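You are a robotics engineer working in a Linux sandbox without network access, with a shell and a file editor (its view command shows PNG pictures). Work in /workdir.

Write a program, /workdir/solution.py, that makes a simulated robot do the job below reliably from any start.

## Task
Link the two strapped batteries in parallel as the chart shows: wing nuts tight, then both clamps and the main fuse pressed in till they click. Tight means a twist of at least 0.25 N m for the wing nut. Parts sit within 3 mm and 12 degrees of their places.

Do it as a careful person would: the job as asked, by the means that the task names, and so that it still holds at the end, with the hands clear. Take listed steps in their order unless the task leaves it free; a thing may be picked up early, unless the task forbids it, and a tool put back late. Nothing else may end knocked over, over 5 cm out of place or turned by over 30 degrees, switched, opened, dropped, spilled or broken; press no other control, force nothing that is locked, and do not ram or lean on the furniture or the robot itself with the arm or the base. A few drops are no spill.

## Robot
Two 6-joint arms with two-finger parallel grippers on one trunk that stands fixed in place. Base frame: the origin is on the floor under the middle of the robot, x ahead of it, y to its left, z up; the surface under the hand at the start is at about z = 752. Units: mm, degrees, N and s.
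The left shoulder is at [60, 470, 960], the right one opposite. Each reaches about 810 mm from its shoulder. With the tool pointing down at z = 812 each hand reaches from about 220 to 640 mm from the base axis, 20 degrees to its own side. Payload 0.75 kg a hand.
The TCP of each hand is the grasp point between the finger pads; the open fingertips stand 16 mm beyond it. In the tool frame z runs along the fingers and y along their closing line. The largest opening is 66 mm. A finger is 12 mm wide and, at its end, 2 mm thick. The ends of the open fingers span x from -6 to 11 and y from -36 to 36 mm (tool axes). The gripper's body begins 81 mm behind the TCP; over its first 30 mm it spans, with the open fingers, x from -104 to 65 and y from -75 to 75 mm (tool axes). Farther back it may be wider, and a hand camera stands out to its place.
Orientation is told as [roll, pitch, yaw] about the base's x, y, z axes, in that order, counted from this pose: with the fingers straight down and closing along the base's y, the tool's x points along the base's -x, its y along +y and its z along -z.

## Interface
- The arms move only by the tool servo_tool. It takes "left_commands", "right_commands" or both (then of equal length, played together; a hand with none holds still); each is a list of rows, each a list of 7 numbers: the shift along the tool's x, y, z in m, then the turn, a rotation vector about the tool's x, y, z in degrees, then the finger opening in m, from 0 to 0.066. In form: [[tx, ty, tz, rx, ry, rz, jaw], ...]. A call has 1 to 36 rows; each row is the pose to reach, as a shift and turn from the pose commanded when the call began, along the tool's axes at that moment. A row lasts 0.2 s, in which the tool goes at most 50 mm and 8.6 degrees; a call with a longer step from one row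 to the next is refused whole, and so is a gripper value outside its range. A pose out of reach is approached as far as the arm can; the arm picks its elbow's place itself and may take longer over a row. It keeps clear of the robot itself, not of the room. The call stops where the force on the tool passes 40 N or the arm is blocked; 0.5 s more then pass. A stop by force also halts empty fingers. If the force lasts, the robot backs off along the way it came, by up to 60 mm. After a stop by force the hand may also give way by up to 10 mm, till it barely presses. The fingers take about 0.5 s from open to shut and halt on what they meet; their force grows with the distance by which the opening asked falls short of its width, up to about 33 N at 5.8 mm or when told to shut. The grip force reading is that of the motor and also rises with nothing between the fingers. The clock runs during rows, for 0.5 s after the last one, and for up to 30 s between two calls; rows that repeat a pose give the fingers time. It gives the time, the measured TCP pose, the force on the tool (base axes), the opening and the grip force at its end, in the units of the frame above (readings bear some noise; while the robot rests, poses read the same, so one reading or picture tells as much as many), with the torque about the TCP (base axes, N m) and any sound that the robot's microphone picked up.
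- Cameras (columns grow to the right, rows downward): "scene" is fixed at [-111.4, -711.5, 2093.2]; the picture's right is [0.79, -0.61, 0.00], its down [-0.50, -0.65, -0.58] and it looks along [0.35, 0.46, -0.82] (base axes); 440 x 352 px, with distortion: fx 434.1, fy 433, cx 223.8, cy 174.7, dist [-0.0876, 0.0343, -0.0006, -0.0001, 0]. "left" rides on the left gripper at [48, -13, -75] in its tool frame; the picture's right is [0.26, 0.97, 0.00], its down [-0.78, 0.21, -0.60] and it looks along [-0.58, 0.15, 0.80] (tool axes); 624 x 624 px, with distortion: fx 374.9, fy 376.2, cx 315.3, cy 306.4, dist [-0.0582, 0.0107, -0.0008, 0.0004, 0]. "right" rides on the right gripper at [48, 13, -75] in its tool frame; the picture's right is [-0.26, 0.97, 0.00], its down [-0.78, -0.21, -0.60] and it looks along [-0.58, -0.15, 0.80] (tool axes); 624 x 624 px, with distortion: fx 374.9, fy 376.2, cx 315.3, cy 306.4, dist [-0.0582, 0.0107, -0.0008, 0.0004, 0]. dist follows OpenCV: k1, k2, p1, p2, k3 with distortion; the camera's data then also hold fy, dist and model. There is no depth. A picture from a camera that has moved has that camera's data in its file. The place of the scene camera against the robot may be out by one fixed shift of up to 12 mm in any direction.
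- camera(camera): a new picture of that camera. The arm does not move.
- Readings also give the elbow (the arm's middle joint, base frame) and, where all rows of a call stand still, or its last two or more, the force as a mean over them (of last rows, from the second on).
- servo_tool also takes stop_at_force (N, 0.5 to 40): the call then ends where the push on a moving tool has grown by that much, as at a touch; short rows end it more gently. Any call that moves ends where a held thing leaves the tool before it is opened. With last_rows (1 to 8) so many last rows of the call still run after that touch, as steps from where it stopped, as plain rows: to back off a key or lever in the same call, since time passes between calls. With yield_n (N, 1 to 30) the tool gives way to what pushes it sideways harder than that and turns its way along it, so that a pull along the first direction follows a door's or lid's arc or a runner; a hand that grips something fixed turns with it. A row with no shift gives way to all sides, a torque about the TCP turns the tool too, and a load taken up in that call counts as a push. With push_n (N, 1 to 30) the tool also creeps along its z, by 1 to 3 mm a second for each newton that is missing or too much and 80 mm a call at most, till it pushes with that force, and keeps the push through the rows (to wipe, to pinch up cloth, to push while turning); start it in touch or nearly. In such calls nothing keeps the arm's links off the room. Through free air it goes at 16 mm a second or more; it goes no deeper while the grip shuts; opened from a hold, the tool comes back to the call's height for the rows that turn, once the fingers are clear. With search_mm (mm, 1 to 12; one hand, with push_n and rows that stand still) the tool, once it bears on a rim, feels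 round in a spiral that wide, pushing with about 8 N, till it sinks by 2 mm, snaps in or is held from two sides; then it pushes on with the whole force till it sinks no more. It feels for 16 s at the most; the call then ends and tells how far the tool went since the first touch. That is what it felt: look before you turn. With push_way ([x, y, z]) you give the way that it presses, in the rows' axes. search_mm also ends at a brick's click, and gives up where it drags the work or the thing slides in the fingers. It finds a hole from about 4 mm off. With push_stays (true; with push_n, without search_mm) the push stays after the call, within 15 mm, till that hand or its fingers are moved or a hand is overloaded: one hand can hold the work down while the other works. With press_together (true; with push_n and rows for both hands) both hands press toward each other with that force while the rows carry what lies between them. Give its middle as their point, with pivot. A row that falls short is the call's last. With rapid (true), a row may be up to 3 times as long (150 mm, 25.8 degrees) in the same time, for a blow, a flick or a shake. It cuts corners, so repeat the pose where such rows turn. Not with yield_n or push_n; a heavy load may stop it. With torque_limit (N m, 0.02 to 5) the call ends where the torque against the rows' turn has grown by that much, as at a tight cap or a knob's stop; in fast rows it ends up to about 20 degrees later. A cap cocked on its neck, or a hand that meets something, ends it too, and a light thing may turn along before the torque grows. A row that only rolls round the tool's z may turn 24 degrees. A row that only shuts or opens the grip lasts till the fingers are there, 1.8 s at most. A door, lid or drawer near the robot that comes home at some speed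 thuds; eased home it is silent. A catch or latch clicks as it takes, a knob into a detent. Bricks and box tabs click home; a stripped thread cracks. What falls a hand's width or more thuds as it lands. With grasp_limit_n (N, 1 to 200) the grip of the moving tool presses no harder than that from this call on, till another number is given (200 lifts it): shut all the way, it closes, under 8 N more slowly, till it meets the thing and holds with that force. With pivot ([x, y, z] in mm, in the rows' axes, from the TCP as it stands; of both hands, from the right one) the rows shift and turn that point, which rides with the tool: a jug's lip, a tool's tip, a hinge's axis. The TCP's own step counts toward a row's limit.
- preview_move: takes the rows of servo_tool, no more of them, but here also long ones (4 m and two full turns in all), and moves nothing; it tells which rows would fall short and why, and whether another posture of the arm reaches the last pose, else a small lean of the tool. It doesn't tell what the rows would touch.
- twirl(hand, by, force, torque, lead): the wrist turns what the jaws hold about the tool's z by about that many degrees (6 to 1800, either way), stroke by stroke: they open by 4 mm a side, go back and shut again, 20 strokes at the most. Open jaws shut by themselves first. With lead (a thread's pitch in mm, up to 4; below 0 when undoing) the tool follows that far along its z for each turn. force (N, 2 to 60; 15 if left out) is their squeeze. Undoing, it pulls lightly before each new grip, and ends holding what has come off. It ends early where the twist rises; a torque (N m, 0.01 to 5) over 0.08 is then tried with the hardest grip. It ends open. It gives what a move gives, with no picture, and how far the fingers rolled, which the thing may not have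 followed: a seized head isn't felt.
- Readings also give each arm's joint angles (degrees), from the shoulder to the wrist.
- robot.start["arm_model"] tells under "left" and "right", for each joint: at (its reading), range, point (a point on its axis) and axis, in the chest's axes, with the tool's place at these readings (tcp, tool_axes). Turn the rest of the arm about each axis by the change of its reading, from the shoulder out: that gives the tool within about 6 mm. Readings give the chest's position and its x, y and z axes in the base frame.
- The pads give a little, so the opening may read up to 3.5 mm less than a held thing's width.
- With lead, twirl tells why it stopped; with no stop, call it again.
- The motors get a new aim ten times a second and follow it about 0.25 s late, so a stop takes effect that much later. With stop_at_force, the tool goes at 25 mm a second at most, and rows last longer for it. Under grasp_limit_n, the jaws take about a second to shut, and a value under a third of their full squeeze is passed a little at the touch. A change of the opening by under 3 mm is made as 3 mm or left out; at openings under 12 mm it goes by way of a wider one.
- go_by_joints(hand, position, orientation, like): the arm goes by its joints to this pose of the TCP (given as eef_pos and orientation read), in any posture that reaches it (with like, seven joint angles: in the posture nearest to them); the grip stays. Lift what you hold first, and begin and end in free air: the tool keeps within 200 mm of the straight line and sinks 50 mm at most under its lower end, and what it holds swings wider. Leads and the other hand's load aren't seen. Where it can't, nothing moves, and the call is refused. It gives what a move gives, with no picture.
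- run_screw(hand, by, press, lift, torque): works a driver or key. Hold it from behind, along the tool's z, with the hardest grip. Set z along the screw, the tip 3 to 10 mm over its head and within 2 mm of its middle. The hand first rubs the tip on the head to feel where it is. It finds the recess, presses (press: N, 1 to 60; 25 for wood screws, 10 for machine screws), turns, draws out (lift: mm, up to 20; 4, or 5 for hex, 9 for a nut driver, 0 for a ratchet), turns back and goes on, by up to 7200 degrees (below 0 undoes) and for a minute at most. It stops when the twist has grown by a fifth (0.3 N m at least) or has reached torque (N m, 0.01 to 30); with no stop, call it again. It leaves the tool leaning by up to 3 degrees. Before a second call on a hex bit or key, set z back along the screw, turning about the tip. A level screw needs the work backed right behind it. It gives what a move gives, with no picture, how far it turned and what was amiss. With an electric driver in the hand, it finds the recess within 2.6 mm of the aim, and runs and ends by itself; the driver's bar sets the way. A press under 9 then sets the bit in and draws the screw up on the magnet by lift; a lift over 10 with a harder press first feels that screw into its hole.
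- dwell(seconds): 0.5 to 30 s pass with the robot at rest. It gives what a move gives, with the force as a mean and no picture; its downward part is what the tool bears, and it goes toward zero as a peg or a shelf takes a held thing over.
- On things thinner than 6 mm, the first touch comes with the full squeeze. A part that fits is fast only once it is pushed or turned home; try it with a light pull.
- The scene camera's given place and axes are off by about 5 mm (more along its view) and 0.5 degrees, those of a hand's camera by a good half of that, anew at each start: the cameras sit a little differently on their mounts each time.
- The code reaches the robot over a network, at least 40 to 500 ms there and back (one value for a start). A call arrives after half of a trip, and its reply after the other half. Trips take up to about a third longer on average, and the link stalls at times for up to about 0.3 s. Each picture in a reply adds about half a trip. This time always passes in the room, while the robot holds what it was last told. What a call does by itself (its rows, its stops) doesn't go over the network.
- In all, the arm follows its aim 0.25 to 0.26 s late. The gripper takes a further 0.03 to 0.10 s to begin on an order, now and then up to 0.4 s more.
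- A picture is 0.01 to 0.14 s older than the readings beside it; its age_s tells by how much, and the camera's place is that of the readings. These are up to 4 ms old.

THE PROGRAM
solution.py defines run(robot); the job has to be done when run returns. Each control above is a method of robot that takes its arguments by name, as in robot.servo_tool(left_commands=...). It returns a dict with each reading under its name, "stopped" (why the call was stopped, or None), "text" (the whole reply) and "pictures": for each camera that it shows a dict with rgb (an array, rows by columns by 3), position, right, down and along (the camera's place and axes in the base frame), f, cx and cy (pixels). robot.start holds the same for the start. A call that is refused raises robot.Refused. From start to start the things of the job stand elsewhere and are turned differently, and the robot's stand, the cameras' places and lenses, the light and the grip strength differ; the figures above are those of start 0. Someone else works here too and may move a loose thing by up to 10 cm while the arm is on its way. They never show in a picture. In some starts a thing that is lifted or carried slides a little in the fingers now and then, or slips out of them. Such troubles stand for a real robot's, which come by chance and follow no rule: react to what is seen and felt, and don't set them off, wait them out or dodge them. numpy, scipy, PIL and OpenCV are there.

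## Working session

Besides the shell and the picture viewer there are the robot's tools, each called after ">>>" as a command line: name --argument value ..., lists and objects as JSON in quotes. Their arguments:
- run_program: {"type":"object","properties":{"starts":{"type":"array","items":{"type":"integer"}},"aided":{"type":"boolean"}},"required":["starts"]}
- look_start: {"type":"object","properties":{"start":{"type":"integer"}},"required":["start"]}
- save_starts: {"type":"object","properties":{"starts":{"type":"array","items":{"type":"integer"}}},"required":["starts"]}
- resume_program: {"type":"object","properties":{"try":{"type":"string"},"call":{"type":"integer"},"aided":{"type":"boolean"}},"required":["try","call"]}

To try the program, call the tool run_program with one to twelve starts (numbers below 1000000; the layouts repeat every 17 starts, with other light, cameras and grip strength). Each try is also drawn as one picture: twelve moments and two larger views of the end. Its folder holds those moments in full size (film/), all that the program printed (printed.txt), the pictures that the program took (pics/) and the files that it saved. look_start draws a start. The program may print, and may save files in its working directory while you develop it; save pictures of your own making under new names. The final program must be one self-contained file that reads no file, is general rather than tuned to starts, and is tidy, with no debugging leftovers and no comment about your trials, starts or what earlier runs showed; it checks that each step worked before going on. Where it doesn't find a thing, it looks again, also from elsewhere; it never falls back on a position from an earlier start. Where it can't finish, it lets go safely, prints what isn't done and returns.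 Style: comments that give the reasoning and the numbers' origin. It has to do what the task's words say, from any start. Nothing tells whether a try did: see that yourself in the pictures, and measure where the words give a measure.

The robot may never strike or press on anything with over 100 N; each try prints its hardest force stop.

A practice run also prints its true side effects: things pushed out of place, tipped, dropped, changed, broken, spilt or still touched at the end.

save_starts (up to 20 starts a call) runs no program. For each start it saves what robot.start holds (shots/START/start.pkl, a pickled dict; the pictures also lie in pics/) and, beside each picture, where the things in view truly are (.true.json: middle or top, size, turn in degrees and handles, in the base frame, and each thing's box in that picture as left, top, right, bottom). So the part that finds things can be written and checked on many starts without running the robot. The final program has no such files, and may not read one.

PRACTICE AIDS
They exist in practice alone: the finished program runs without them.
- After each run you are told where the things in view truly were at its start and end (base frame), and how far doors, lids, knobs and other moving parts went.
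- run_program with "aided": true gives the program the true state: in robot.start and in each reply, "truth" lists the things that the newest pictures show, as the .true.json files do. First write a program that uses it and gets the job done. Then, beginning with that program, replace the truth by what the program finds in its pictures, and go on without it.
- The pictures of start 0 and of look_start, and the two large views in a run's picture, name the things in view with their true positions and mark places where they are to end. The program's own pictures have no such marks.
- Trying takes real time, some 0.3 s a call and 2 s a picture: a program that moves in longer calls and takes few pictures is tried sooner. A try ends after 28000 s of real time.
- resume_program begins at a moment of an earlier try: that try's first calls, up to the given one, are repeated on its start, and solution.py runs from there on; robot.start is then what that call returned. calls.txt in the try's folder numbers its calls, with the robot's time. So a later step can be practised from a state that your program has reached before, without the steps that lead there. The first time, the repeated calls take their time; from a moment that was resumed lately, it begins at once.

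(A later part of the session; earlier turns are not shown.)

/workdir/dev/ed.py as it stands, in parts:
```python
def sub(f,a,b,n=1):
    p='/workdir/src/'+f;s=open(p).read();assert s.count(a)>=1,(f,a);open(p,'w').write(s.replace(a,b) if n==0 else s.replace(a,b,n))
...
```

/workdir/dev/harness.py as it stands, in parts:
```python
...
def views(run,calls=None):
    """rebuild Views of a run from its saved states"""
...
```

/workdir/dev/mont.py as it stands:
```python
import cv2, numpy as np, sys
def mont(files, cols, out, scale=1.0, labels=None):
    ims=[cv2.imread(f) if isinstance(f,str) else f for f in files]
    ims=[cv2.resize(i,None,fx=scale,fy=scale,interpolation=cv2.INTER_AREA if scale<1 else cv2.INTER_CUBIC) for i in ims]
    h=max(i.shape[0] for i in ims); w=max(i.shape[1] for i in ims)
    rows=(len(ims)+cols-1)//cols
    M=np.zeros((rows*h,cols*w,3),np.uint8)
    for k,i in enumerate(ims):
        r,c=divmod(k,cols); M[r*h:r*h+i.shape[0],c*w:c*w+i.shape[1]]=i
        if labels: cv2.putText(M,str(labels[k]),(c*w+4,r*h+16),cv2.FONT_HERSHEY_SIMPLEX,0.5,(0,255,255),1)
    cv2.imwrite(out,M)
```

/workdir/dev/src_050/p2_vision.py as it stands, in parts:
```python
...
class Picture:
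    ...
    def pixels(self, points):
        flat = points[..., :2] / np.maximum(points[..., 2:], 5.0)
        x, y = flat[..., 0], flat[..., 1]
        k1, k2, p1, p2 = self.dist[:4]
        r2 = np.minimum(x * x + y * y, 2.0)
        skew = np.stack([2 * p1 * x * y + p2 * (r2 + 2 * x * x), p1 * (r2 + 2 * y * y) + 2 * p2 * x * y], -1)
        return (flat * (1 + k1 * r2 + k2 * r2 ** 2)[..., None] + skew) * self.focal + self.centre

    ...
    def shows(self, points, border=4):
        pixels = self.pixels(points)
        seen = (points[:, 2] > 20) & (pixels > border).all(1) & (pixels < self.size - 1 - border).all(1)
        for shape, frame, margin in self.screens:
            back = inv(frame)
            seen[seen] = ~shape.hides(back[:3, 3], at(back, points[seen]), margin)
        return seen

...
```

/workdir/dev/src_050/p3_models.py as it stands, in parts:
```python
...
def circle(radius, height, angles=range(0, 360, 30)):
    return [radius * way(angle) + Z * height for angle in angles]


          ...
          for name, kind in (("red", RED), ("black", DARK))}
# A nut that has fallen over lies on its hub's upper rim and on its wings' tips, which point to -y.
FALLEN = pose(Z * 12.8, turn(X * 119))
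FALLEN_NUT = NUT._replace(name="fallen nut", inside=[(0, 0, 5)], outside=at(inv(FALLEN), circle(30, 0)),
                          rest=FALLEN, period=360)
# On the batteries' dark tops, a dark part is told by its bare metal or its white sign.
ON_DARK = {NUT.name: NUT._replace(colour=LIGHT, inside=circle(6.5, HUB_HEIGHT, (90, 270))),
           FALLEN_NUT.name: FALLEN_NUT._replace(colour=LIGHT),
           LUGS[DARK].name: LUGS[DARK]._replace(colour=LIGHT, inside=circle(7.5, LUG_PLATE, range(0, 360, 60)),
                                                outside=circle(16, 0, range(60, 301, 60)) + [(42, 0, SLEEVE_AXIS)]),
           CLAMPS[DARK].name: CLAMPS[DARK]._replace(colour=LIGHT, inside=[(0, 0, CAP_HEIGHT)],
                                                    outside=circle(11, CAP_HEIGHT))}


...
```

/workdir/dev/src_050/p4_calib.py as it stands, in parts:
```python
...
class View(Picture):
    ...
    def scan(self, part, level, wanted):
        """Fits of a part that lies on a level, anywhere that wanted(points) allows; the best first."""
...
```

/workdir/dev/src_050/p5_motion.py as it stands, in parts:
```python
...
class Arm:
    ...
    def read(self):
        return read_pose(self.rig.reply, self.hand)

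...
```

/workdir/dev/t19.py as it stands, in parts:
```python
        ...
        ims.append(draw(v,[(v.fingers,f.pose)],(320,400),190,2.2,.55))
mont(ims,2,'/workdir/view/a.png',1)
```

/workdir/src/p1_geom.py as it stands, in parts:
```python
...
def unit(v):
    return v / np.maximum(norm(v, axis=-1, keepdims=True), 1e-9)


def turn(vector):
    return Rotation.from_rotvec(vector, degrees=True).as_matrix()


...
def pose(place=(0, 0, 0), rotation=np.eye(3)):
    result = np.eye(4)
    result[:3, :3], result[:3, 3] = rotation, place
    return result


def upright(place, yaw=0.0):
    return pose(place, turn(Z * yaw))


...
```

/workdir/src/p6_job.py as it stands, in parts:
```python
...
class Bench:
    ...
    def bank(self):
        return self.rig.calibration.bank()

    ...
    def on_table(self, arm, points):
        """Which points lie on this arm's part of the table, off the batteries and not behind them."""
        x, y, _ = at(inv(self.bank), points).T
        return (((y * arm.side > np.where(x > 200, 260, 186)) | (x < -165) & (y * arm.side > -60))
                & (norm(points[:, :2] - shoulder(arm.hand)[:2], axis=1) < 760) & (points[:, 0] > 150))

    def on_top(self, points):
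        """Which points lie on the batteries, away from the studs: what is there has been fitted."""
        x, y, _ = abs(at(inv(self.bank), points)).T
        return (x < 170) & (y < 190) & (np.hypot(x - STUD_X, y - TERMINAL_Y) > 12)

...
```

```bash
cd /workdir; sed -n 95,250p src/p4*
```

```text
        """Poses at which the fingers' outline seems to fit."""
        guess, covariance = self.calibration.expect(self._finger_model)
        bare = self.unscreened()
        return [bare.match(self.fingers, [shifted(guess, Z * depth)], 0.6 * covariance + FINGER_NOISE, 2).pose
                for depth in (-8, -4, 0, 4, 8)]

    def finger_match(self, guess):
        """The fingers' fit near a guess, and its worth. The cut-outs in them have edges too, which fit as
        well 7 mm farther off; but only the true outline has the light room beside it."""
        bare = self.unscreened()
        found = bare.refine(self.fingers, guess, guess, 4 * FINGER_NOISE, 2.5)
        _, _, pixels, normals, _ = bare.outline(self.fingers, found.pose)
        u, v = np.clip(np.rint(pixels + 4 * normals), 0, self.size - 1).astype(int).T
        return found, found.share * (self.channels[v, u, 0] ** 2).sum() / max(len(u), 1)

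    def unscreened(self):
        bare = copy(self)
        bare.screens = []
        return bare

    def learn_fingers(self, found):
        """Takes the camera's seat from the fingers' outline."""
        self.calibration.learn(self._finger_model, found, FINGER_NOISE)

    def _bank_model(self, state):
        return inv(self._camera(state)) @ self.calibration.bank(state)

    def bank_match(self):
        guess, covariance = self.calibration.expect(self._bank_model)
        return self.match(BATTERIES, [guess], covariance + 4 * carried(ARM_NOISE, guess[:3, 3]))

    def learn_bank(self, found=None):
        found = found or self.bank_match()
        learnt = (found.share > 0.65 and found.count > 20 and self.calibration.learn(
            self._bank_model, found, carried(ARM_NOISE, found.pose[:3, 3])))
        self._place()
        return learnt

    def find(self, shape, guesses, covariance, keep=3):
        """Fits a shape near guesses in the base frame; the match's pose is in the base frame too."""
        back = inv(self.camera)
        found = self.match(shape, [back @ guess for guess in guesses], in_axes(covariance, back[:3, :3]), keep)
        return found._replace(pose=self.camera @ found.pose,
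                              information=in_axes(found.information, self.camera[:3, :3]))

    def on_level(self, pixels, height):
        """Where the rays through these pixels meet a level plane."""
        rays = self.rays(pixels) @ self.camera[:3, :3].T
        return self.camera[:3, 3] + rays * (height - self.camera[2, 3]) / np.minimum(rays[:, 2:], -1e-3)

    def mask(self, colour, width=0):
        """The pixels of a colour, judged by hue or against their neighbours, not by the light's strength."""
        r, g, b = cv2.GaussianBlur(self.rgb.astype(np.float32), (0, 0), 1.0).transpose(2, 0, 1)
        if colour == RED:
            return (r > 1.55 * g + 8) & (g - b < 0.25 * (r - b))
        if colour == YELLOW:
            return (g > 1.4 * b + 8) & (r > 0.95 * g) & (r < 1.6 * g)
        window = np.ones((int(width) | 1,) * 2, np.uint8)
        if colour == LIGHT:
            return g > 1.4 * cv2.morphologyEx(g, cv2.MORPH_OPEN, window) + 8
        return g < 0.6 * cv2.morphologyEx(g, cv2.MORPH_CLOSE, window)

    def share_of(self, colour, points):
        """The share of the points in view that show a colour."""
        points = at(inv(self.camera), points)
        u, v = np.rint(self.pixels(points[self.shows(points)])).astype(int).T
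        return self.mask(colour)[v, u].sum() / max(len(u), 1)

    def reddened(self, part, frame):
        """Whether what is taken for a dark part is really its red twin."""
        return part.colour == DARK and self.share_of(RED, at(frame, part.inside)) > 0.6

    def plain(self, point, radius):
        """Whether the picture shows nothing but the bare ground round a point of it."""
        points = at(inv(self.camera), point + np.array([way(angle) * r for angle in range(0, 360, 10)
                                                        for r in np.arange(2, radius, 3)]))
        if not self.shows(points).all():
            return False
        u, v = np.rint(self.pixels(points)).astype(int).T
        green = self.rgb[v, u, 1]
        return np.percentile(green, 1) > 0.7 * np.median(green)

    def first_bank_match(self):
        """Finds the batteries anywhere in the picture. A brass washer on a red plate is a + stud of
        either battery; the right choice explains the more edges."""
        red, yellow = self.mask(RED), self.mask(YELLOW)
        count, _, stats, centres = cv2.connectedComponentsWithStats(yellow.astype(np.uint8))
        back, bank = inv(self.camera), self.calibration.bank()
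        best = Match(back @ bank, np.zeros((6, 6)), 0.0, 0.0)
        for (left, top, width, height, area), centre in zip(stats[1:], centres[1:]):
            around = np.s_[max(0, top - 8):top + height + 8, max(0, left - 8):left + width + 8]
            if area < 40 or red[around].mean() < 0.15:
                continue
            washer = self.on_level(centre, bank[2, 3])[0]
            ray = unit(at(back, washer))
            # Before calibration the camera may lean by 4 degrees, which misjudges the washer's distance.
            doubt = spread(1.5, 1.5, 1.5, 3.5, 3.5, 3.5)
            doubt[:3, :3] += 12.0 ** 2 * np.outer(ray, ray)
            for y in (TERMINAL_Y, -TERMINAL_Y):
                guess = back @ shifted(bank, washer - at(bank, (-STUD_X, y, 0)))
                found = self.match(BATTERIES, [guess], carried(doubt, guess[:3, 3] - at(back, washer)), 4)
                found = self.refine(BATTERIES, found.pose, found.pose, spread(9, 9, 9, 3, 3, 3), 6)
                if found.share * found.count > best.share * best.count:
                    best = found
        return best

    def scan(self, part, level, wanted):
        """Fits of a part that lies on a level, anywhere that wanted(points) allows; the best first."""
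        back, step = inv(self.camera), 2
        scale = self.focal[0] / max(self.camera[2, 3] - level, 120)          # px per mm, roughly
        mask = self.mask(part.colour, 75 * scale)
        rows, columns = np.nonzero(mask[::step, ::step])
        if not len(rows):
            return []
        anchor = at(part.rest, part.inside[0])
        seeds = self.on_level(step * np.c_[columns, rows], level + anchor[2])
        seeds = seeds[np.unique(np.rint(seeds / 2.5), axis=0, return_index=True)[1]]
        seeds = seeds[wanted(seeds) & self.shows(at(back, seeds), 10)]

        def coloured(points):
            u, v = np.moveaxis(np.clip(np.rint(self.pixels(at(back, points))), 0, self.size - 1).astype(int), -1, 0)
            return mask[v, u].sum(-1)

        def wrong_colours(frame, shifts):
            """A cable may well pass beside a part, so that counts for little."""
            beside = coloured(at(frame, part.outside) + shifts) / len(part.outside)
            return (len(part.inside) - coloured(at(frame, part.inside) + shifts)
                    + np.minimum(12 * beside, 1.5) + 12 * np.maximum(beside - 0.4, 0))

        # The outline changes little within 100 mm, so each such tile shares one.
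        tiles, tries = np.floor(seeds[:, :2] / 100), []
        for tile in np.unique(tiles, axis=0):
            places = seeds[(tiles == tile).all(1)]
            middle = places[norm(places - places.mean(0), axis=1).argmin()]
            shifts = (places - middle)[:, None]
            for yaw in range(0, part.period, 12):
                frame = upright(middle - turn(Z * yaw) @ anchor, yaw) @ part.rest
                wrong = wrong_colours(frame, shifts)
                likely = np.flatnonzero(wrong < 5)
                _, points, _, normals, kinds = self.outline(part.shape, back @ frame) if len(likely) else [[]] * 5
                if len(points) > 15:
                    some = np.linspace(0, len(points) - 1, 60).astype(int)
                    pixels = self.pixels(at(back, at(frame, points[some]) + shifts[likely]))
                    merits = self.merit(pixels, normals[some], kinds[some], max(1.5, round(scale))) - 0.15 * wrong[likely]
                    tries += [(merits[k], shifted(frame, shifts[likely[k], 0])) for k in np.argsort(-merits)[:6]]
        spots = []                       # the ten likeliest, each with up to four different turns
        for _, frame in sorted(tries, key=lambda one: -one[0]):
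            spot = next((spot for spot in spots if norm(frame[:3, 3] - spot[0][:3, 3]) < 14), None)
            if spot is None:
                spots += [[frame]] * (len(spots) < 10)
            elif len(spot) < 4 and all(norm(change_to(frame, other) / [4, 4, 4, 20, 20, 20]) > 1 for other in spot):
                spot.append(frame)
        fits = [self.find(part.shape, spot, spread(2, 2, 2.5, 2, 2, 7), 1) for spot in spots]
        fits = [fit._replace(share=fit.share - 0.1 * wrong_colours(fit.pose, 0)) for fit in fits
                if fit.count > 30 and wanted(fit.pose[None, :3, 3])[0]]
        return sorted(fits, key=lambda fit: -fit.share)
```

```bash
cd /workdir; cat dev/drops.py; python dev/drops.py 052 nut | cut -c1-210; cat dev/layouts.py | head -40
```

```text
import sys,glob,re,ast
for f in sorted(glob.glob(f'/workdir/runs/{sys.argv[1]}*/out.txt')):
    drop='';tr=[]
    for l in open(f):
        if ' DROP ' in l: drop=re.sub(r' t\d+\]',']',l.strip()).replace('.0','').replace(' DROP','');tr=[]
        elif 'Trouble with' in l: tr.append(l.split(': ',1)[1].strip()[:38])
        elif 'RESULT' in l:
            if sys.argv[2] in l and (drop or 'FAILED' in l):
                print(f.split('start')[1][:3],drop[:170],'|',l.split('RESULT ')[1].strip().split(' [')[0][-22:],l.split()[-1],'|',[t for t in tr if 'stopped: held' not in t][:3])
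            drop='';tr=[]
119 [304] wing nut at [-48, -393, 885] -> [(-52, -289, 751, -33, 0), (-51, -390, 751, 12, 0)] | the right - stud ok 62 62 | []
119 [402] wing nut at [-58, 332, 904] -> [(-132, -104, 944, -42, 0), (137, -104, 944, -61, 0), (-6, 281, 751, -22, 0), (-57, 325, 751, 5, 0)] |  the left - stud ok 64 64 | []
120 [708] wing nut at [74, -266, 961] -> [(70, -264, 751, 9, 0), (-55, -394, 751, 12, 0), (-20, 420, 751, -20, 0)] | the right - stud ok 66 66 | []
120 [811] wing nut at [89, 189, 981] -> [(134, -103, 944, -68, 0), (-135, -103, 944, -50, 0), (102, 225, 747, -23, 118)] |  the left - stud ok 70 70 | []
121 [594] wing nut at [-143, -247, 981] -> [(-150, -263, 751, 34, 0)] | the right - stud ok 67 67 | []
121 [658] wing nut at [-161, -262, 788] -> [(146, -100, 944, 105, 0), (-152, -264, 751, 34, 0)] | the right + stud ok 56 56 | []
121 [719] wing nut at [14, 277, 813] -> [(146, -100, 944, 105, 0), (-123, -100, 944, -61, 0), (23, 269, 751, -2, 0), (-49, 268, 751, -13, 0)] |  the left - stud ok 73 73 | []
122 [494] wing nut at [133, -102, 978] -> [(-38, -318, 751, -18, 0), (11, -243, 747, -14, 118), (-156, 299, 751, 18, 0)] | the right - stud ok 66 66 | []
122 [603] wing nut at [16, -251, 978] -> [(131, -94, 944, -77, 0), (-30, -221, 747, 109, 118), (-156, 299, 751, 18, 0)] | he right + stud FAILED 683 | ['the fallen nut was not picked up.', 'the fallen nut was n
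122 [1245] wing nut at [-65, 270, 807] -> [(131, -94, 944, -77, 0), (-30, -221, 747, 109, 118), (-70, 267, 751, -1, 0), (-156, 299, 751, 18, 0)] |  the left - stud ok 68 68 | []
122 [1311] wing nut at [-151, 295, 885] -> [(131, -94, 944, -77, 0), (-30, -221, 747, 109, 118), (131, 105, 944, 35, 0), (-155, 299, 751, 19, 0)] |  the left + stud ok 60 60 | []
123 [551] wing nut at [104, -141, 979] -> [(-45, -303, 751, -17, 0), (99, -153, 931, -22, 0), (-109, 430, 748, -11, 90)] | the right - stud ok 96 96 | []
123 [639] wing nut at [-60, -269, 979] -> [(-57, -273, 751, 7, 0), (-109, 430, 748, -11, 90)] | the right + stud ok 83 83 | []
123 [717] wing nut at [-59, 266, 793] -> [(-131, -101, 944, -52, 0), (138, -101, 944, -67, 0), (-53, 259, 751, 15, 0), (-109, 430, 748, -11, 90)] |  the left - stud ok 55 55 | []
123  | the left + stud FAILED 714 | ['the fallen nut was not picked up.', 'the fallen nut was not picked up.', 'the left arm fell short of a pose.']
127 [257] wing nut at [-14, -282, 981] -> [(-20, -287, 751, 12, 0), (-71, 263, 751, -20, 0), (0, 344, 753, 57, 49)] | the right - stud ok 80 80 | []
127 [384] wing nut at [135, 100, 971] -> [(-128, -100, 944, -44, 0), (141, 99, 944, 80, 0), (0, 344, 753, 57, 49)] |  the left - stud ok 42 42 | []
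127  | the left + stud FAILED 677 | ['the fallen nut was not picked up.', 'the left arm fell short of a pose.', 'the left arm fell short of a pose.']
129 [520] wing nut at [80, -133, 980] -> [(67, -135, 931, -30, 0), (51, -271, 751, 48, 0), (-13, 242, 751, 18, 0)] | the right - stud ok 96 96 | []
129 [627] wing nut at [-61, -185, 980] -> [(138, -97, 944, -59, 0), (14, -227, 748, -29, 90), (-13, 242, 751, 18, 0)] | he right + stud ok 396 396 | ['the fallen nut was not picked up.']
129 [1010] wing nut at [-43, 319, 786] -> [(138, -97, 944, -59, 0), (-131, -97, 944, 135, 0), (-40, 322, 751, -4, 0)] |  the left - stud ok 55 55 | []
129 [1068] wing nut at [-138, 101, 980] -> [(138, -97, 944, -59, 0), (-131, -97, 944, 135, 0), (-98, 131, 931, 78, 0), (138, 102, 944, -130, 0)] |  the left + stud ok 75 75 | []
130 [258] wing nut at [63, -390, 961] -> [(-32, -282, 751, -28, 0), (61, -389, 751, 22, 0), (-178, 275, 751, -27, 0)] | the right - stud ok 64 64 | []
130 [358] wing nut at [-6, 182, 980] -> [(-133, -100, 944, 122, 0), (8, 347, 748, 119, 90), (-120, 248, 751, 45, 0)] | the left - stud FAILED 177 | ['the left arm fell short of a pose.', 'the left arm fell shor
130 [536] wing nut at [-109, 149, 980] -> [(-133, -100, 944, 122, 0), (8, 347, 748, 119, 90), (-102, 168, 931, 60, 0)] | the left + stud ok 668 668 | ['the fallen nut was not picked up.', 'the fallen nut was no
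131 [298] wing nut at [133, -103, 970] -> [(56, -339, 751, 6, 0), (131, -102, 944, -41, 0)] | the right - stud ok 51 51 | []
131 [376] wing nut at [64, 421, 906] -> [(-138, -102, 944, -51, 0), (131, -102, 944, -70, 0), (5, 432, 751, 151, 152)] |  the left - stud ok 70 70 | []
131  | the left + stud FAILED nodrop | ['the fallen nut was not picked up.', 'the left arm fell short of a pose.', 'the fallen nut was not picked up.']
132 [523] wing nut at [133, -103, 979] -> [(54, -280, 751, 28, 0), (54, -257, 751, -105, 75), (-80, 340, 751, -6, 0), (-4, 273, 751, -19, 0)] | the right - stud ok 64 64 | []
132  | he right + stud FAILED 930 | ['the fallen nut was not picked up.', 'the fallen nut was not picked up.', 'the fallen nut was not picked up.']
132 [1518] wing nut at [-17, 274, 979] -> [(134, -101, 944, -69, 0), (-128, -269, 748, -151, 90), (-95, 294, 751, 167, 180), (-26, 257, 747, -72, 118)] | the left - stud ok 371 371 | ['the left arm fell short o
132  | the left + stud FAILED 883 | ['the fallen nut was not picked up.', 'the fallen nut was not picked up.', 'the left arm fell short of a pose.']
134 [250] wing nut at [110, -138, 979] -> [(-27, -296, 751, -6, 0), (105, -130, 928, 24, 90)] | the right - stud ok 77 77 | []
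134  | he right + stud FAILED 607 | ['the fallen nut was not picked up.', 'the fallen nut was not picked up.', 'the fallen nut was not picked up.']
134 [938] wing nut at [81, 260, 776] -> [(136, -106, 944, -69, 0), (105, -130, 928, 24, 90), (85, 249, 751, 10, 0)] |  the left - stud ok 62 62 | []
134  | the left + stud FAILED 795 | ['the fallen nut was not picked up.', 'the fallen nut was not picked up.', 'the fallen nut was not picked up.']
135 [260] wing nut at [56, -187, 979] -> [(-31, -277, 751, -31, 0), (18, -239, 747, -65, 118), (-12, 361, 751, -5, 0)] | the right - stud ok 65 65 | []
135  | he right + stud FAILED 708 | ['the fallen nut was not picked up.', 'the fallen nut was not picked up.', 'the fallen nut was not picked up.']
135 [1035] wing nut at [68, 213, 979] -> [(144, -102, 944, -68, 0), (18, -239, 747, -65, 118), (70, 217, 751, 18, 0), (-12, 361, 751, -5, 0)] |  the left - stud ok 69 69 | []
from lib import *
BANKS=pickle.load(open('/workdir/dev/banks.pkl','rb'))
def things(s):
    out=[]
    for f in glob.glob(f'/workdir/shots/{s}/pics/*.true.json'):
        t=json.load(open(f));t=t if isinstance(t,list) else t.get('things',t)
        for x in t:
            if not any(x['name']==y['name'] and norm(np.array(x['centre'])-y['centre'])<5 for y in out): out.append(x)
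    return out
def fake(s):
    st=pickle.load(open(f'/workdir/shots/{s}/start.pkl','rb'))
    class R: start=st
    j=Job(R);j.rig.calibration.state[24:28]=BANKS[s];return j
if __name__=='__main__':
  for s in range(17):
    T=things(s);b=BANKS[s]
    def f(n): return ' '.join('(%d,%d,%d)'%(t['centre'][0],t['centre'][1],t.get('yaw',0)) for t in T if t['name']==n)
    print(s,'B(%d,%d)'%tuple(b[:2]),'RL',f('red ring lug'),'BL',f('black ring lug'),'N',f('wing nut'),'RC',f('red push-on clamp'),'BC',f('black push-on clamp'),'F',f('main fuse'))
  print({t['name'] for s in range(17) for t in things(s)})
```

```bash
cd /workdir; cat > /tmp/hull.py <<'E'
import sys; sys.path.insert(0,'/workdir/dev')
from lib import *
wing = ((5.3, HUB_HEIGHT), (12.0, WING_TOP), (WING_TIP, WING_TOP), (18.65, 11.55), (7.0, 1.3))
P=np.array([(e*x,y,z) for x,z in wing for y in(-1.9,1.9) for e in(1,-1)]+circle(8.5,0,range(0,360,10))+circle(8.5,11.2,range(0,360,10)))
H=ConvexHull(P)
from scipy.spatial import Delaunay
for cz in (8.5,9.5):
  c=np.array([0,0,cz]);seen=set()
  for eq in H.equations:
    n=eq[:3];d=-(n@c+eq[3]);on=P[abs(P@n+eq[3])<1e-6];u=unit(on[1]-on[0]);v=np.cross(n,u)
    try: ins=Delaunay(np.c_[on@u,on@v]).find_simplex([c@u,c@v])>=0
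    except: ins=False
    k=(round(np.degrees(np.arccos(-n[2]))),round(abs(np.degrees(np.arcsin(n[0])))),round(d,1))
    if ins and k not in seen: seen.add(k)
  print(cz,sorted(seen))
E
python /tmp/hull.py; sed -n '/def match/,/^class\|^def /p' src/p2*| head -70; sed -n '/^def views/,/^def /p' dev/harness.py; python dev/drops.py 052 fuse | grep FAIL | cut -c1-230;  python dev/drops.py 052 clamp | grep FAIL | cut -c1-230; python dev/drops.py 052 link | grep FAIL | cut -c1-230
```

```text
8.5 [(0, 0, 8.5), (48, 48, 12.0), (49, 47, 12.0), (49, 49, 12.0), (51, 45, 11.9), (90, 5, 8.5), (90, 15, 8.5), (90, 21, 8.5), (119, 0, 8.7), (180, 0, 14.4)]
9.5 [(0, 0, 9.5), (48, 48, 12.6), (49, 47, 12.6), (49, 49, 12.7), (90, 5, 8.5), (90, 15, 8.5), (90, 21, 8.5), (119, 0, 8.2), (180, 0, 13.4)]
    def match(self, shape, guesses, covariance, keep=3):
        """The shape's best pose near any of the guesses."""
        best = Match(guesses[0], np.zeros((6, 6)), 0.0, 0.0)
        for guess in guesses:
            starts, reach = self.candidates(shape, guess, covariance, keep)
            for start in starts:
                found = self.refine(shape, start, guess, covariance, reach)
                if found.share * np.sqrt(found.count) > best.share * np.sqrt(best.count):
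                    best = found
        return best
def views(run,calls=None):
    """rebuild Views of a run from its saved states"""
    run=sorted(glob.glob(f'/workdir/runs/{run}*'))[0];St=dict(records(run+'/states.pkl'))
    class Up(pickle.Unpickler):
        def persistent_load(p,i): return None
    for n,name,a,r in records(run+'/log2.pkl'):
        if name=='camera' and a['camera']!='scene' and (calls is None or n in calls):
            job=Up(io.BytesIO(St[n-1])).load();h=a['camera'];arm=getattr(job.rig,h)
            v=View({**r['pictures'][h],'rgb':cv2.imread(f'{run}/im_{n:03d}_{h}.png')[...,::-1]},job.rig.calibration,h,arm.joints,arm.opening)
            v.n=n;v.job=job;v.truth=r.get('truth');v.opening=arm.opening;yield v
119 [915] main fuse at [190, -319, 941] -> [(61, -282, 756, 53, 144)] | the fuse FAILED 1175 | ['the fuse did not click.', 'the fuse was not picked up.', 'the fuse was not picked up.']
122 [1553] main fuse at [180, -313, 959] -> [(-237, -566, 11, 2, 17)] | the fuse FAILED 708 | ['the fuse was not picked up.', 'the fuse was not picked up.', 'the fuse was not picked up.']
123  | the fuse FAILED nodrop | ['the fuse was not picked up.', 'the fuse was not picked up.', 'the fuse was not picked up.']
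127 [1284] main fuse at [202, -316, 825] -> [(209, -320, 785, -93, 30)] | the fuse FAILED 751 | ['the fuse was not picked up.', 'the fuse was not picked up.', 'the fuse was not picked up.']
129  | the fuse FAILED nodrop | ['the fuse was not picked up.', 'the fuse was not picked up.', 'the fuse was not picked up.']
131 [1393] main fuse at [59, -196, 980] -> [(267, -186, 751, 10, 80)] | the fuse FAILED 727 | ['the fuse was not picked up.', 'the fuse was not picked up.', 'the fuse was not picked up.']
119 [611] black push at [104, 210, 994] -> [(175, 378, 772, -49, 12)] | the black clamp FAILED 301 | ['the black clamp was not picked up.', 'the black clamp was not picked up.', 'the black clamp was not picked up.']
120 [1124] black push at [94, 176, 995] -> [(72, 283, 756, -114, 8)] | the black clamp FAILED 341 | ['the black clamp would not go onto its ', 'the black clamp was not seen on its po', 'the black clamp was not picked up.']
123 [1650] black push at [75, 100, 995] -> [(157, 356, 757, -67, 11)] | the black clamp FAILED 286 | ['the black clamp was not picked up.', 'the black clamp was not picked up.', 'the black clamp was not picked up.']
132 [2882] black push at [152, 379, 993] -> [(144, 426, 763, -57, 11)] | the black clamp FAILED 327 | ['the black clamp would not go onto its ', 'the black clamp was not picked up.', 'the black clamp was not picked up.']
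120 [76] red ring at [-146, -70, 996] -> [(-124, 71, 930, -126, 13), (-149, -89, 938, 109, 15)] | the red link FAILED 316 | ['the red lug was not picked up.', 'the red lug was not picked up.', 'the red lug was not picked up.']
120 [391] black ring at [110, 96, 1032] -> [(90, 99, 929, -71, 2), (66, -62, 926, 54, 0)] | the black link FAILED 321 | ['the black lug was not picked up.', 'the black lug was not picked up.', 'the black lug was not picked up.']
121 [72] red ring at [-73, -135, 1073] -> [(-50, -19, 927, -121, 1), (-61, -182, 927, 114, 1)] | the red link FAILED 315 | ['the red lug was not picked up.', 'the red lug was not picked up.', 'the red lug was not picked up.']
122 [183] black ring at [73, 98, 1056] -> [(51, 93, 935, -66, 18), (47, -71, 936, 63, 18)] | the black link FAILED 315 | ['the black lug was not picked up.', 'the black lug was not picked up.', 'the black lug was not picked up.']
123 [173] black ring at [-1, 263, 1071] -> [(-3, 354, 748, 157, 4), (-106, 480, 749, -78, 6)] | the black link FAILED 372 | ['the black lug was not picked up.', 'the black lug was not picked up.', 'the black lug was not picked up.
129 [72] red ring at [-99, -285, 1072] -> [(-220, -196, 748, -22, 154), (-115, -318, 748, 103, 154)] | the red link FAILED 352 | ['the red lug slipped out.', 'the red lug slipped out.', 'the red lug was not picked up.']
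132 [208] black ring at [50, 143, 1071] -> [(51, 172, 927, -79, 4), (5, 15, 941, 46, 5)] | the black link FAILED 320 | ['the black lug was not picked up.', 'the black lug was not picked up.', 'the black lug was not picked up.']
```

```bash
cd /workdir; cp -r src dev/src_052; cat dev/ed.py; cat > /tmp/e1.py <<'E'
import sys; sys.path.insert(0,'/workdir/dev')
from ed import *
sub('p3','''# A nut that has fallen over lies on its hub's upper rim and on its wings' tips, which point to -y.
FALLEN = pose(Z * 12.8, turn(X * 119))
FALLEN_NUT = NUT._replace(name="fallen nut", inside=[(0, 0, 5)], outside=at(inv(FALLEN), circle(30, 0)),
                          rest=FALLEN, period=360)
# On the batteries' dark tops, a dark part is told by its bare metal or its white sign.
ON_DARK = {NUT.name: NUT._replace(colour=LIGHT, inside=circle(6.5, HUB_HEIGHT, (90, 270))),
           FALLEN_NUT.name: FALLEN_NUT._replace(colour=LIGHT),
           LUGS[DARK].name: LUGS[DARK]._replace(colour=LIGHT, inside=circle(7.5, LUG_PLATE, range(0, 360, 60)),
                                                outside=circle(16, 0, range(60, 301, 60)) + [(42, 0, SLEEVE_AXIS)]),
           CLAMPS[DARK].name: CLAMPS[DARK]._replace(colour=LIGHT, inside=[(0, 0, CAP_HEIGHT)],
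                                                    outside=circle(11, CAP_HEIGHT))}
''','''# A nut that has fallen over lies on a stable face of its hull: on its hub's upper rim and its wings' tips,
# on its hub's side with a wing up to 21 degrees down, on its head, or on the slanting edge of a wing.
ON_TIPS, ON_SIDE = pose(Z * 12.8, turn(X * 119)), pose(Z * HUB_RADIUS, turn(X * 90))
FALLEN_NUTS = [NUT._replace(name="fallen nut", inside=[(0, 0, 5)], outside=at(inv(rest), circle(30, 0)), rest=rest,
                            period=360)
               for rest in (ON_TIPS, *(ON_SIDE @ upright(0 * Z, roll) for roll in (0, 17, -17)),
                            pose(Z * WING_TOP, turn(X * 180)), pose(Z * 6.4, turn(Y * 49)))]
# On the batteries' dark tops, a dark part is told by its bare metal or its white sign.
ON_DARK = {"wing nut": {"colour": LIGHT, "inside": circle(6.5, HUB_HEIGHT, (90, 270))},
           "fallen nut": {"colour": LIGHT},
           "black lug": {"colour": LIGHT, "inside": circle(7.5, LUG_PLATE, range(0, 360, 60)),
                         "outside": circle(16, 0, range(60, 301, 60)) + [(42, 0, SLEEVE_AXIS)]},
           "black clamp": {"colour": LIGHT, "inside": [(0, 0, CAP_HEIGHT)], "outside": circle(11, CAP_HEIGHT)}}
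''')
E
python /tmp/e1.py; cat > /tmp/t1.py <<'E'
import sys; sys.path.insert(0,'/workdir/dev')
from harness import *
import time
run,name=sys.argv[1],sys.argv[2]
a,b=int(sys.argv[3]),int(sys.argv[4])
for v in views(run,set(range(a,b))):
    T=[t for t in (v.truth or []) if t['name']=='wing nut' and t.get('tilt',0)>30]
    j=v.job;arm=getattr(j,v.hand);v.screens.append((BATTERY_BODY, inv(v.camera) @ j.bank, 0.0))
    if not T: continue
    top=T[0]['centre'][2]>900
    t0=time.time();out=[]
    for k,part in enumerate([NUT]+FALLEN_NUTS):
        if top: part=part._replace(**ON_DARK[part.name])
        for f in v.scan(part,j.bank[2,3]-1.5 if top else j.table,(lambda p:j.on_top(p)) if top else lambda p:j.on_table(arm,p))[:4]:
            d=min(norm(at(f.pose,Z*11)-t['centre']) for t in T)
            out.append((round(f.share,2),k,int(f.count),int(d)))
    out.sort(reverse=True)
    print(v.n,[t.get('tilt') for t in T],'dist',int(norm(v.camera[:3,3]-T[0]['centre'])),'true',[o for o in out if o[3]<14][:3],'false',[o for o in out if o[3]>=14][:3],round(time.time()-t0))
E
(python /tmp/t1.py 052_start123 nut 775 800 & python /tmp/t1.py 052_start127 nut 428 452 > /tmp/o2 & python /tmp/t1.py 052_start131 nut 440 470 >/tmp/o3 & python /tmp/t1.py 052_start135 nut 325 350 > /tmp/o4 & python /tmp/t1.py 052_start134 nut 325 365 >/tmp/o5; wait) 2>&1; tail -n 12 /tmp/o2 /tmp/o3 /tmp/o4 /tmp/o5; nproc
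```

```text
def sub(f,a,b,n=1):
    p='/workdir/src/'+f;s=open(p).read();assert s.count(a)>=1,(f,a);open(p,'w').write(s.replace(a,b) if n==0 else s.replace(a,b,n))
def cut(f,a,b,new):
    p='/workdir/src/'+f;s=open(p).read();i=s.index(a);j=s.index(b,i) if b else len(s);open(p,'w').write(s[:i]+new+s[j:])
Traceback (most recent call last):
  File "/tmp/t1.py", line 12, in <module>
    for k,part in enumerate([NUT]+FALLEN_NUTS):
                                  ^^^^^^^^^^^
NameError: name 'FALLEN_NUTS' is not defined. Did you mean: 'FALLEN_NUT'?
Traceback (most recent call last):
  File "/tmp/t1.py", line 12, in <module>
    for k,part in enumerate([NUT]+FALLEN_NUTS):
                                  ^^^^^^^^^^^
NameError: name 'FALLEN_NUTS' is not defined. Did you mean: 'FALLEN_NUT'?
Traceback (most recent call last):
  File "/tmp/t1.py", line 12, in <module>
    for k,part in enumerate([NUT]+FALLEN_NUTS):
                                  ^^^^^^^^^^^
NameError: name 'FALLEN_NUTS' is not defined. Did you mean: 'FALLEN_NUT'?
Traceback (most recent call last):
  File "/tmp/t1.py", line 12, in <module>
    for k,part in enumerate([NUT]+FALLEN_NUTS):
                                  ^^^^^^^^^^^
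NameError: name 'FALLEN_NUTS' is not defined. Did you mean: 'FALLEN_NUT'?
==> /tmp/o2 <==

==> /tmp/o3 <==

==> /tmp/o4 <==

==> /tmp/o5 <==
2Traceback (most recent call last):
  File "/tmp/e1.py", line 3, in <module>
    sub('p3','''# A nut that has fallen over lies on its hub's upper rim and on its wings' tips, which point to -y.
    ~~~^^^^^^^^^^^^^^^^^^^^^^^^^^^^^^^^^^^^^^^^^^^^^^^^^^^^^^^^^^^^^^^^^^^^^^^^^^^^^^^^^^^^^^^^^^^^^^^^^^^^^^^^^^^^
    FALLEN = pose(Z * 12.8, turn(X * 119))
    ^^^^^^^^^^^^^^^^^^^^^^^^^^^^^^^^^^^^^^
    ...<21 lines>...
               "black clamp": {"colour": LIGHT, "inside": [(0, 0, CAP_HEIGHT)], "outside": circle(11, CAP_HEIGHT)}}
               ^^^^^^^^^^^^^^^^^^^^^^^^^^^^^^^^^^^^^^^^^^^^^^^^^^^^^^^^^^^^^^^^^^^^^^^^^^^^^^^^^^^^^^^^^^^^^^^^^^^^
    ''')
    ^^^^
  File "/workdir/dev/ed.py", line 2, in sub
    p='/workdir/src/'+f;s=open(p).read();assert s.count(a)>=1,(f,a);open(p,'w').write(s.replace(a,b) if n==0 else s.replace(a,b,n))
                          ~~~~^^^
FileNotFoundError: [Errno 2] No such file or directory: '/workdir/src/p3'
```

```bash
cd /workdir; cat > dev/ed.py <<'E'
import glob
def _p(f): return glob.glob('/workdir/src/'+f+'*')[0]
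def sub(f,a,b,n=1):
    p=_p(f);s=open(p).read();assert s.count(a)>=1,(f,a[:80]);open(p,'w').write(s.replace(a,b) if n==0 else s.replace(a,b,n))
def cut(f,a,b,new):
    p=_p(f);s=open(p).read();i=s.index(a);j=s.index(b,i) if b else len(s);open(p,'w').write(s[:i]+new+s[j:])
E
python /tmp/e1.py; export OMP_NUM_THREADS=1; (python /tmp/t1.py 052_start123 nut 775 800; python /tmp/t1.py 052_start127 nut 428 452; python /tmp/t1.py 052_start131 nut 440 470) > /tmp/o2 2>&1 & (python /tmp/t1.py 052_start135 nut 325 350 ; python /tmp/t1.py 052_start134 nut 325 365) >/tmp/o5 2>&1; wait; cat /tmp/o2 /tmp/o5 | cut -c1-200
```

```text
777 [90] dist 241 true [] false [(0.33, 3, 42, 353), (0.25, 1, 42, 360), (0.24, 6, 31, 362)] 12
780 [90] dist 378 true [] false [(0.49, 2, 32, 20), (0.43, 4, 54, 249), (0.41, 2, 52, 294)] 17
783 [90] dist 322 true [] false [(0.48, 2, 51, 367), (0.48, 1, 67, 175), (0.46, 6, 79, 229)] 19
786 [90] dist 406 true [(0.54, 1, 73, 8), (0.53, 3, 85, 8), (0.49, 4, 74, 9)] false [(0.56, 2, 34, 340), (0.54, 4, 33, 340), (0.53, 3, 37, 340)] 22
789 [90] dist 417 true [(0.57, 3, 91, 8), (0.57, 2, 89, 9), (0.51, 6, 90, 12)] false [(0.58, 5, 69, 126), (0.5, 3, 61, 14), (0.49, 3, 80, 189)] 20
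792 [90] dist 395 true [(0.54, 4, 70, 6), (0.52, 2, 85, 6), (0.52, 1, 70, 6)] false [(0.56, 5, 79, 227), (0.46, 3, 84, 209), (0.45, 0, 83, 233)] 22
795 [90] dist 342 true [] false [(0.53, 4, 65, 196), (0.51, 6, 93, 129), (0.5, 1, 67, 233)] 16
798 [90] dist 375 true [] false [(0.51, 6, 90, 191), (0.48, 6, 87, 133), (0.45, 2, 68, 211)] 16
429 [49] dist 387 true [(0.45, 6, 79, 11), (0.41, 2, 68, 4), (0.4, 1, 68, 9)] false [(0.62, 4, 35, 234), (0.57, 6, 34, 229), (0.44, 5, 61, 122)] 18
432 [49] dist 404 true [(0.49, 1, 68, 8), (0.42, 2, 64, 9), (0.41, 4, 69, 10)] false [(0.49, 5, 76, 175), (0.42, 6, 90, 80), (0.41, 6, 97, 100)] 21
435 [49] dist 319 true [(0.42, 0, 54, 6), (0.34, 3, 60, 10), (0.34, 2, 42, 10)] false [(0.55, 5, 59, 86), (0.46, 6, 71, 38), (0.45, 2, 36, 232)] 17
438 [49] dist 335 true [(0.34, 1, 60, 10), (0.31, 4, 57, 8), (0.24, 2, 69, 10)] false [(0.55, 1, 41, 200), (0.49, 5, 63, 118), (0.48, 5, 51, 123)] 16
441 [49] dist 437 true [(0.45, 1, 60, 8), (0.38, 4, 65, 9), (0.35, 3, 55, 10)] false [(0.53, 2, 32, 295), (0.44, 6, 85, 93), (0.44, 5, 54, 117)] 23
444 [49] dist 162 true [(0.21, 5, 44, 9)] false [(0.54, 6, 42, 635), (0.43, 6, 50, 465), (0.41, 6, 49, 483)] 18
447 [49] dist 401 true [(0.47, 1, 64, 7), (0.44, 2, 84, 8), (0.38, 3, 52, 7)] false [(0.53, 5, 66, 82), (0.53, 3, 34, 211), (0.47, 5, 57, 116)] 20
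450 [49] dist 386 true [(0.42, 5, 52, 8), (0.41, 4, 56, 10), (0.4, 6, 87, 9)] false [(0.51, 6, 33, 230), (0.49, 2, 32, 238), (0.47, 5, 59, 121)] 17
441 [152] dist 350 true [(0.34, 6, 82, 4), (0.27, 2, 50, 12), (0.26, 4, 45, 9)] false [(0.44, 5, 64, 147), (0.4, 1, 30, 145), (0.4, 0, 94, 148)] 17
444 [152] dist 459 true [(0.47, 4, 57, 4), (0.42, 4, 72, 7), (0.4, 1, 69, 6)] false [(0.41, 6, 52, 172), (0.39, 1, 47, 73), (0.38, 2, 46, 368)] 25
447 [152] dist 166 true [(0.26, 5, 53, 3), (0.25, 6, 72, 7), (0.23, 6, 69, 5)] false [(0.33, 6, 55, 32), (0.33, 1, 51, 193), (0.32, 3, 35, 15)] 15
457 [152] dist 414 true [(0.42, 6, 100, 4), (0.41, 3, 67, 11), (0.41, 2, 77, 6)] false [(0.42, 6, 50, 339), (0.42, 5, 70, 21), (0.4, 6, 67, 36)] 21
460 [152] dist 411 true [] false [(0.6, 5, 43, 267), (0.5, 1, 34, 268), (0.49, 6, 88, 39)] 17
463 [152] dist 411 true [(0.54, 6, 94, 13), (0.45, 4, 60, 3), (0.44, 2, 73, 3)] false [(0.46, 5, 58, 37), (0.43, 6, 72, 350), (0.43, 6, 72, 348)] 22
466 [152] dist 321 true [(0.56, 5, 76, 3), (0.44, 0, 87, 2), (0.37, 2, 45, 5)] false [(0.48, 5, 52, 90), (0.46, 5, 50, 104), (0.38, 3, 52, 15)] 18
469 [152] dist 348 true [(0.3, 3, 53, 3), (0.3, 2, 55, 4), (0.29, 3, 52, 10)] false [(0.45, 5, 64, 154), (0.44, 5, 66, 148), (0.42, 5, 61, 170)] 17
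327 [118] dist 410 true [] false [(0.56, 5, 62, 191), (0.52, 5, 66, 213), (0.48, 5, 61, 132)] 18
330 [118] dist 376 true [(0.49, 1, 72, 8), (0.42, 1, 63, 7), (0.39, 0, 69, 10)] false [(0.51, 6, 91, 101), (0.51, 4, 34, 175), (0.5, 6, 77, 171)] 18
333 [118] dist 446 true [] false [(0.53, 5, 66, 238), (0.52, 6, 84, 244), (0.52, 5, 54, 251)] 17
336 [118] dist 360 true [] false [(0.43, 6, 77, 122), (0.42, 5, 57, 108), (0.4, 3, 75, 314)] 17
339 [118] dist 336 true [] false [(0.5, 6, 91, 97), (0.46, 5, 49, 131), (0.42, 2, 41, 96)] 17
342 [118] dist 418 true [(0.73, 1, 92, 7), (0.45, 4, 80, 11), (0.45, 2, 82, 10)] false [(0.43, 5, 64, 203), (0.42, 6, 100, 186), (0.42, 5, 63, 182)] 18
345 [118] dist 279 true [] false [(0.39, 1, 66, 170), (0.35, 5, 43, 229), (0.3, 3, 54, 197)] 15
348 [118] dist 413 true [] false [(0.57, 6, 97, 185), (0.56, 5, 60, 201), (0.52, 5, 77, 98)] 18
```

```bash
cd /workdir; cat > /tmp/t2.py <<'E'
import sys; sys.path.insert(0,'/workdir/dev')
from harness import *
rows=[]
for run,a,b in (('052_start123',775,800),('052_start127',428,452),('052_start131',440,470),('052_start135',325,350),('052_start134',325,400),('052_start132',1600,1680),('052_start130',600,680)):
  row=[]
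  for v in views(run,set(range(a,b))):
    T=[t for t in (v.truth or []) if t['name']=='wing nut' and t.get('tilt',0)>30]
    for t in T:
        p=at(inv(v.camera),[t['centre']])
        if not v.shows(p,30)[0]: continue
        u,w=v.pixels(p)[0];h=int(45*375/p[0,2])
        im=cv2.getRectSubPix(np.ascontiguousarray(v.rgb),(2*h,2*h),(float(u),float(w)))
        im=cv2.resize(im,(170,170),interpolation=cv2.INTER_CUBIC)[::-1,::-1].copy()
        cv2.putText(im,f"{v.n} t{t['tilt']}",(2,12),0,.4,(255,255,0));row.append(im)
  row=(row+[np.zeros((170,170,3),np.uint8)]*6)[:6];rows.append(np.hstack(row))
cv2.imwrite('/workdir/view/a.png',np.vstack(rows)[...,::-1])
E
python /tmp/t2.py
```

```text
(no output)
```

View /workdir/view/a.png

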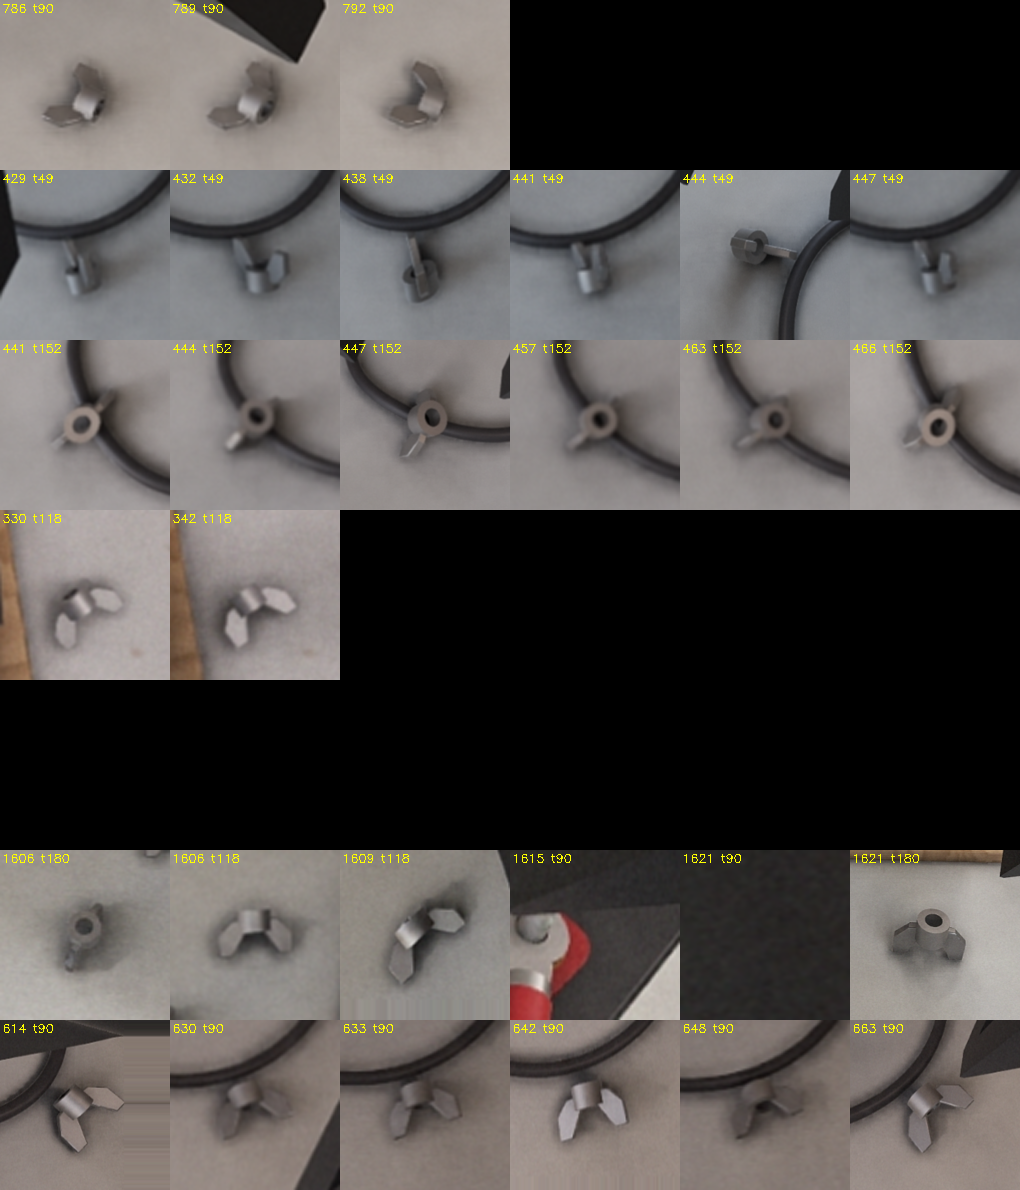

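```bash
cd /workdir; cat > /tmp/t3.py <<'E'
import sys; sys.path.insert(0,'/workdir/dev')
from harness import *
def disc(r): return cv2.getStructuringElement(cv2.MORPH_ELLIPSE,(2*int(r)+1,)*2)
def speckle(v,grid):
    """grid HxWx3, 1.5 mm steps"""
    p=at(inv(v.camera),grid.reshape(-1,3))
    px=v.pixels(p).reshape(*grid.shape[:2],2).astype(np.float32)
    seen=v.shows(p,4).reshape(grid.shape[:2])
    im=np.log(cv2.remap(cv2.GaussianBlur(v.rgb.astype(np.float32),(0,0),0.8),px,None,cv2.INTER_LINEAR)+10)
    g=im[...,1]
    ground=np.median(im[seen],axis=0) if seen.any() else np.zeros(3)
    rel=im-ground
    black=cv2.morphologyEx((g<cv2.morphologyEx(g,cv2.MORPH_CLOSE,disc(14))-0.55).astype(np.uint8)|(rel[...,1]<-1.0),cv2.MORPH_OPEN,disc(2))
    vivid=abs(rel[...,0]-rel[...,2])>0.25
    edge=np.hypot(*np.gradient(g))
    ok=cv2.dilate((black|vivid|~seen).astype(np.uint8),disc(3))==0
    return (edge>0.05)&ok,seen
rows=[]
for run,a,b in (('052_start123',775,800),('052_start127',428,452),('052_start131',440,470),('052_start135',325,350),('052_start132',1600,1625),('052_start130',610,650)):
  V=list(views(run,set(range(a,b))));j=V[-1].job;arm=getattr(j,V[-1].hand)
  xs,ys=np.meshgrid(np.arange(150,800,1.5),np.arange(-60,760,1.5)*arm.side)
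  grid=np.dstack([xs,ys,np.full(xs.shape,j.table+7)])
  H=np.zeros(xs.shape);S=H.copy();T={}
  want=j.on_table(arm,grid.reshape(-1,3)).reshape(xs.shape)
  for v in V:
    if v.hand!=arm.hand: continue
    v.screens.append((BATTERY_BODY, inv(v.camera) @ j.bank, 0.0))
    h,s=speckle(v,grid);H+=h;S+=s
    for t in v.truth:
        if t['name']=='wing nut' and t['centre'][2]<800: T[tuple(np.round(t['centre'],-1))]=t
  m=(H/(S+.5)*want).astype(np.float32)
  sc=cv2.GaussianBlur(m,(0,0),7)-1.5*cv2.GaussianBlur(m,(0,0),22)
  pk=np.argwhere((sc==cv2.dilate(sc,disc(15)))&(sc>0.01));pk=sorted(pk,key=lambda k:-sc[tuple(k)])[:7]
  print(run,[t.get('tilt') for t in T.values()],[(round(float(sc[tuple(k)]),2),int(min(norm(grid[tuple(k)][:2]-t['centre'][:2]) for t in T.values()))) for k in pk])
  im=np.dstack([np.clip(m*255,0,255)]*3).astype(np.uint8);im[S==0]=(0,0,80)
  for t in T.values(): cv2.circle(im,(int((t['centre'][0]-150)/1.5),int((t['centre'][1]*arm.side+60)/1.5)),22,(0,255,0))
  rows.append(im)
cv2.imwrite('/workdir/view/a.png',np.vstack([np.hstack(rows[:3]),np.hstack(rows[3:])]))
E
time python /tmp/t3.py; sed -n '/def shows/,/def [a-z_]*(/p' src/p2*
```

```text
052_start123 [90] [(0.27, 11), (0.17, 276), (0.13, 374), (0.12, 168), (0.09, 127), (0.09, 319), (0.09, 255)]
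052_start127 [49] [(0.27, 11), (0.19, 251), (0.14, 159), (0.13, 73), (0.13, 298), (0.11, 229), (0.1, 283)]
052_start131 [152] [(0.16, 184), (0.16, 268), (0.16, 9), (0.13, 326), (0.12, 174), (0.11, 235), (0.1, 198)]
052_start135 [118, 0] [(0.35, 8), (0.13, 520), (0.12, 243), (0.11, 259), (0.11, 368), (0.1, 369), (0.1, 357)]
052_start132 [90, 180, 118] [(0.21, 13), (0.19, 6), (0.17, 278), (0.17, 310), (0.16, 192), (0.15, 189), (0.13, 159)]
052_start130 [90] [(0.22, 9), (0.2, 491), (0.16, 242), (0.16, 386), (0.15, 147), (0.11, 329), (0.11, 247)]
    def shows(self, points, border=4):
        pixels = self.pixels(points)
        seen = (points[:, 2] > 20) & (pixels > border).all(1) & (pixels < self.size - 1 - border).all(1)
        for shape, frame, margin in self.screens:
            back = inv(frame)
            seen[seen] = ~shape.hides(back[:3, 3], at(back, points[seen]), margin)
        return seen

    def outline(self, shape, frame):
real	0m11.390s
user	0m19.570s
sys	0m0.528s
```

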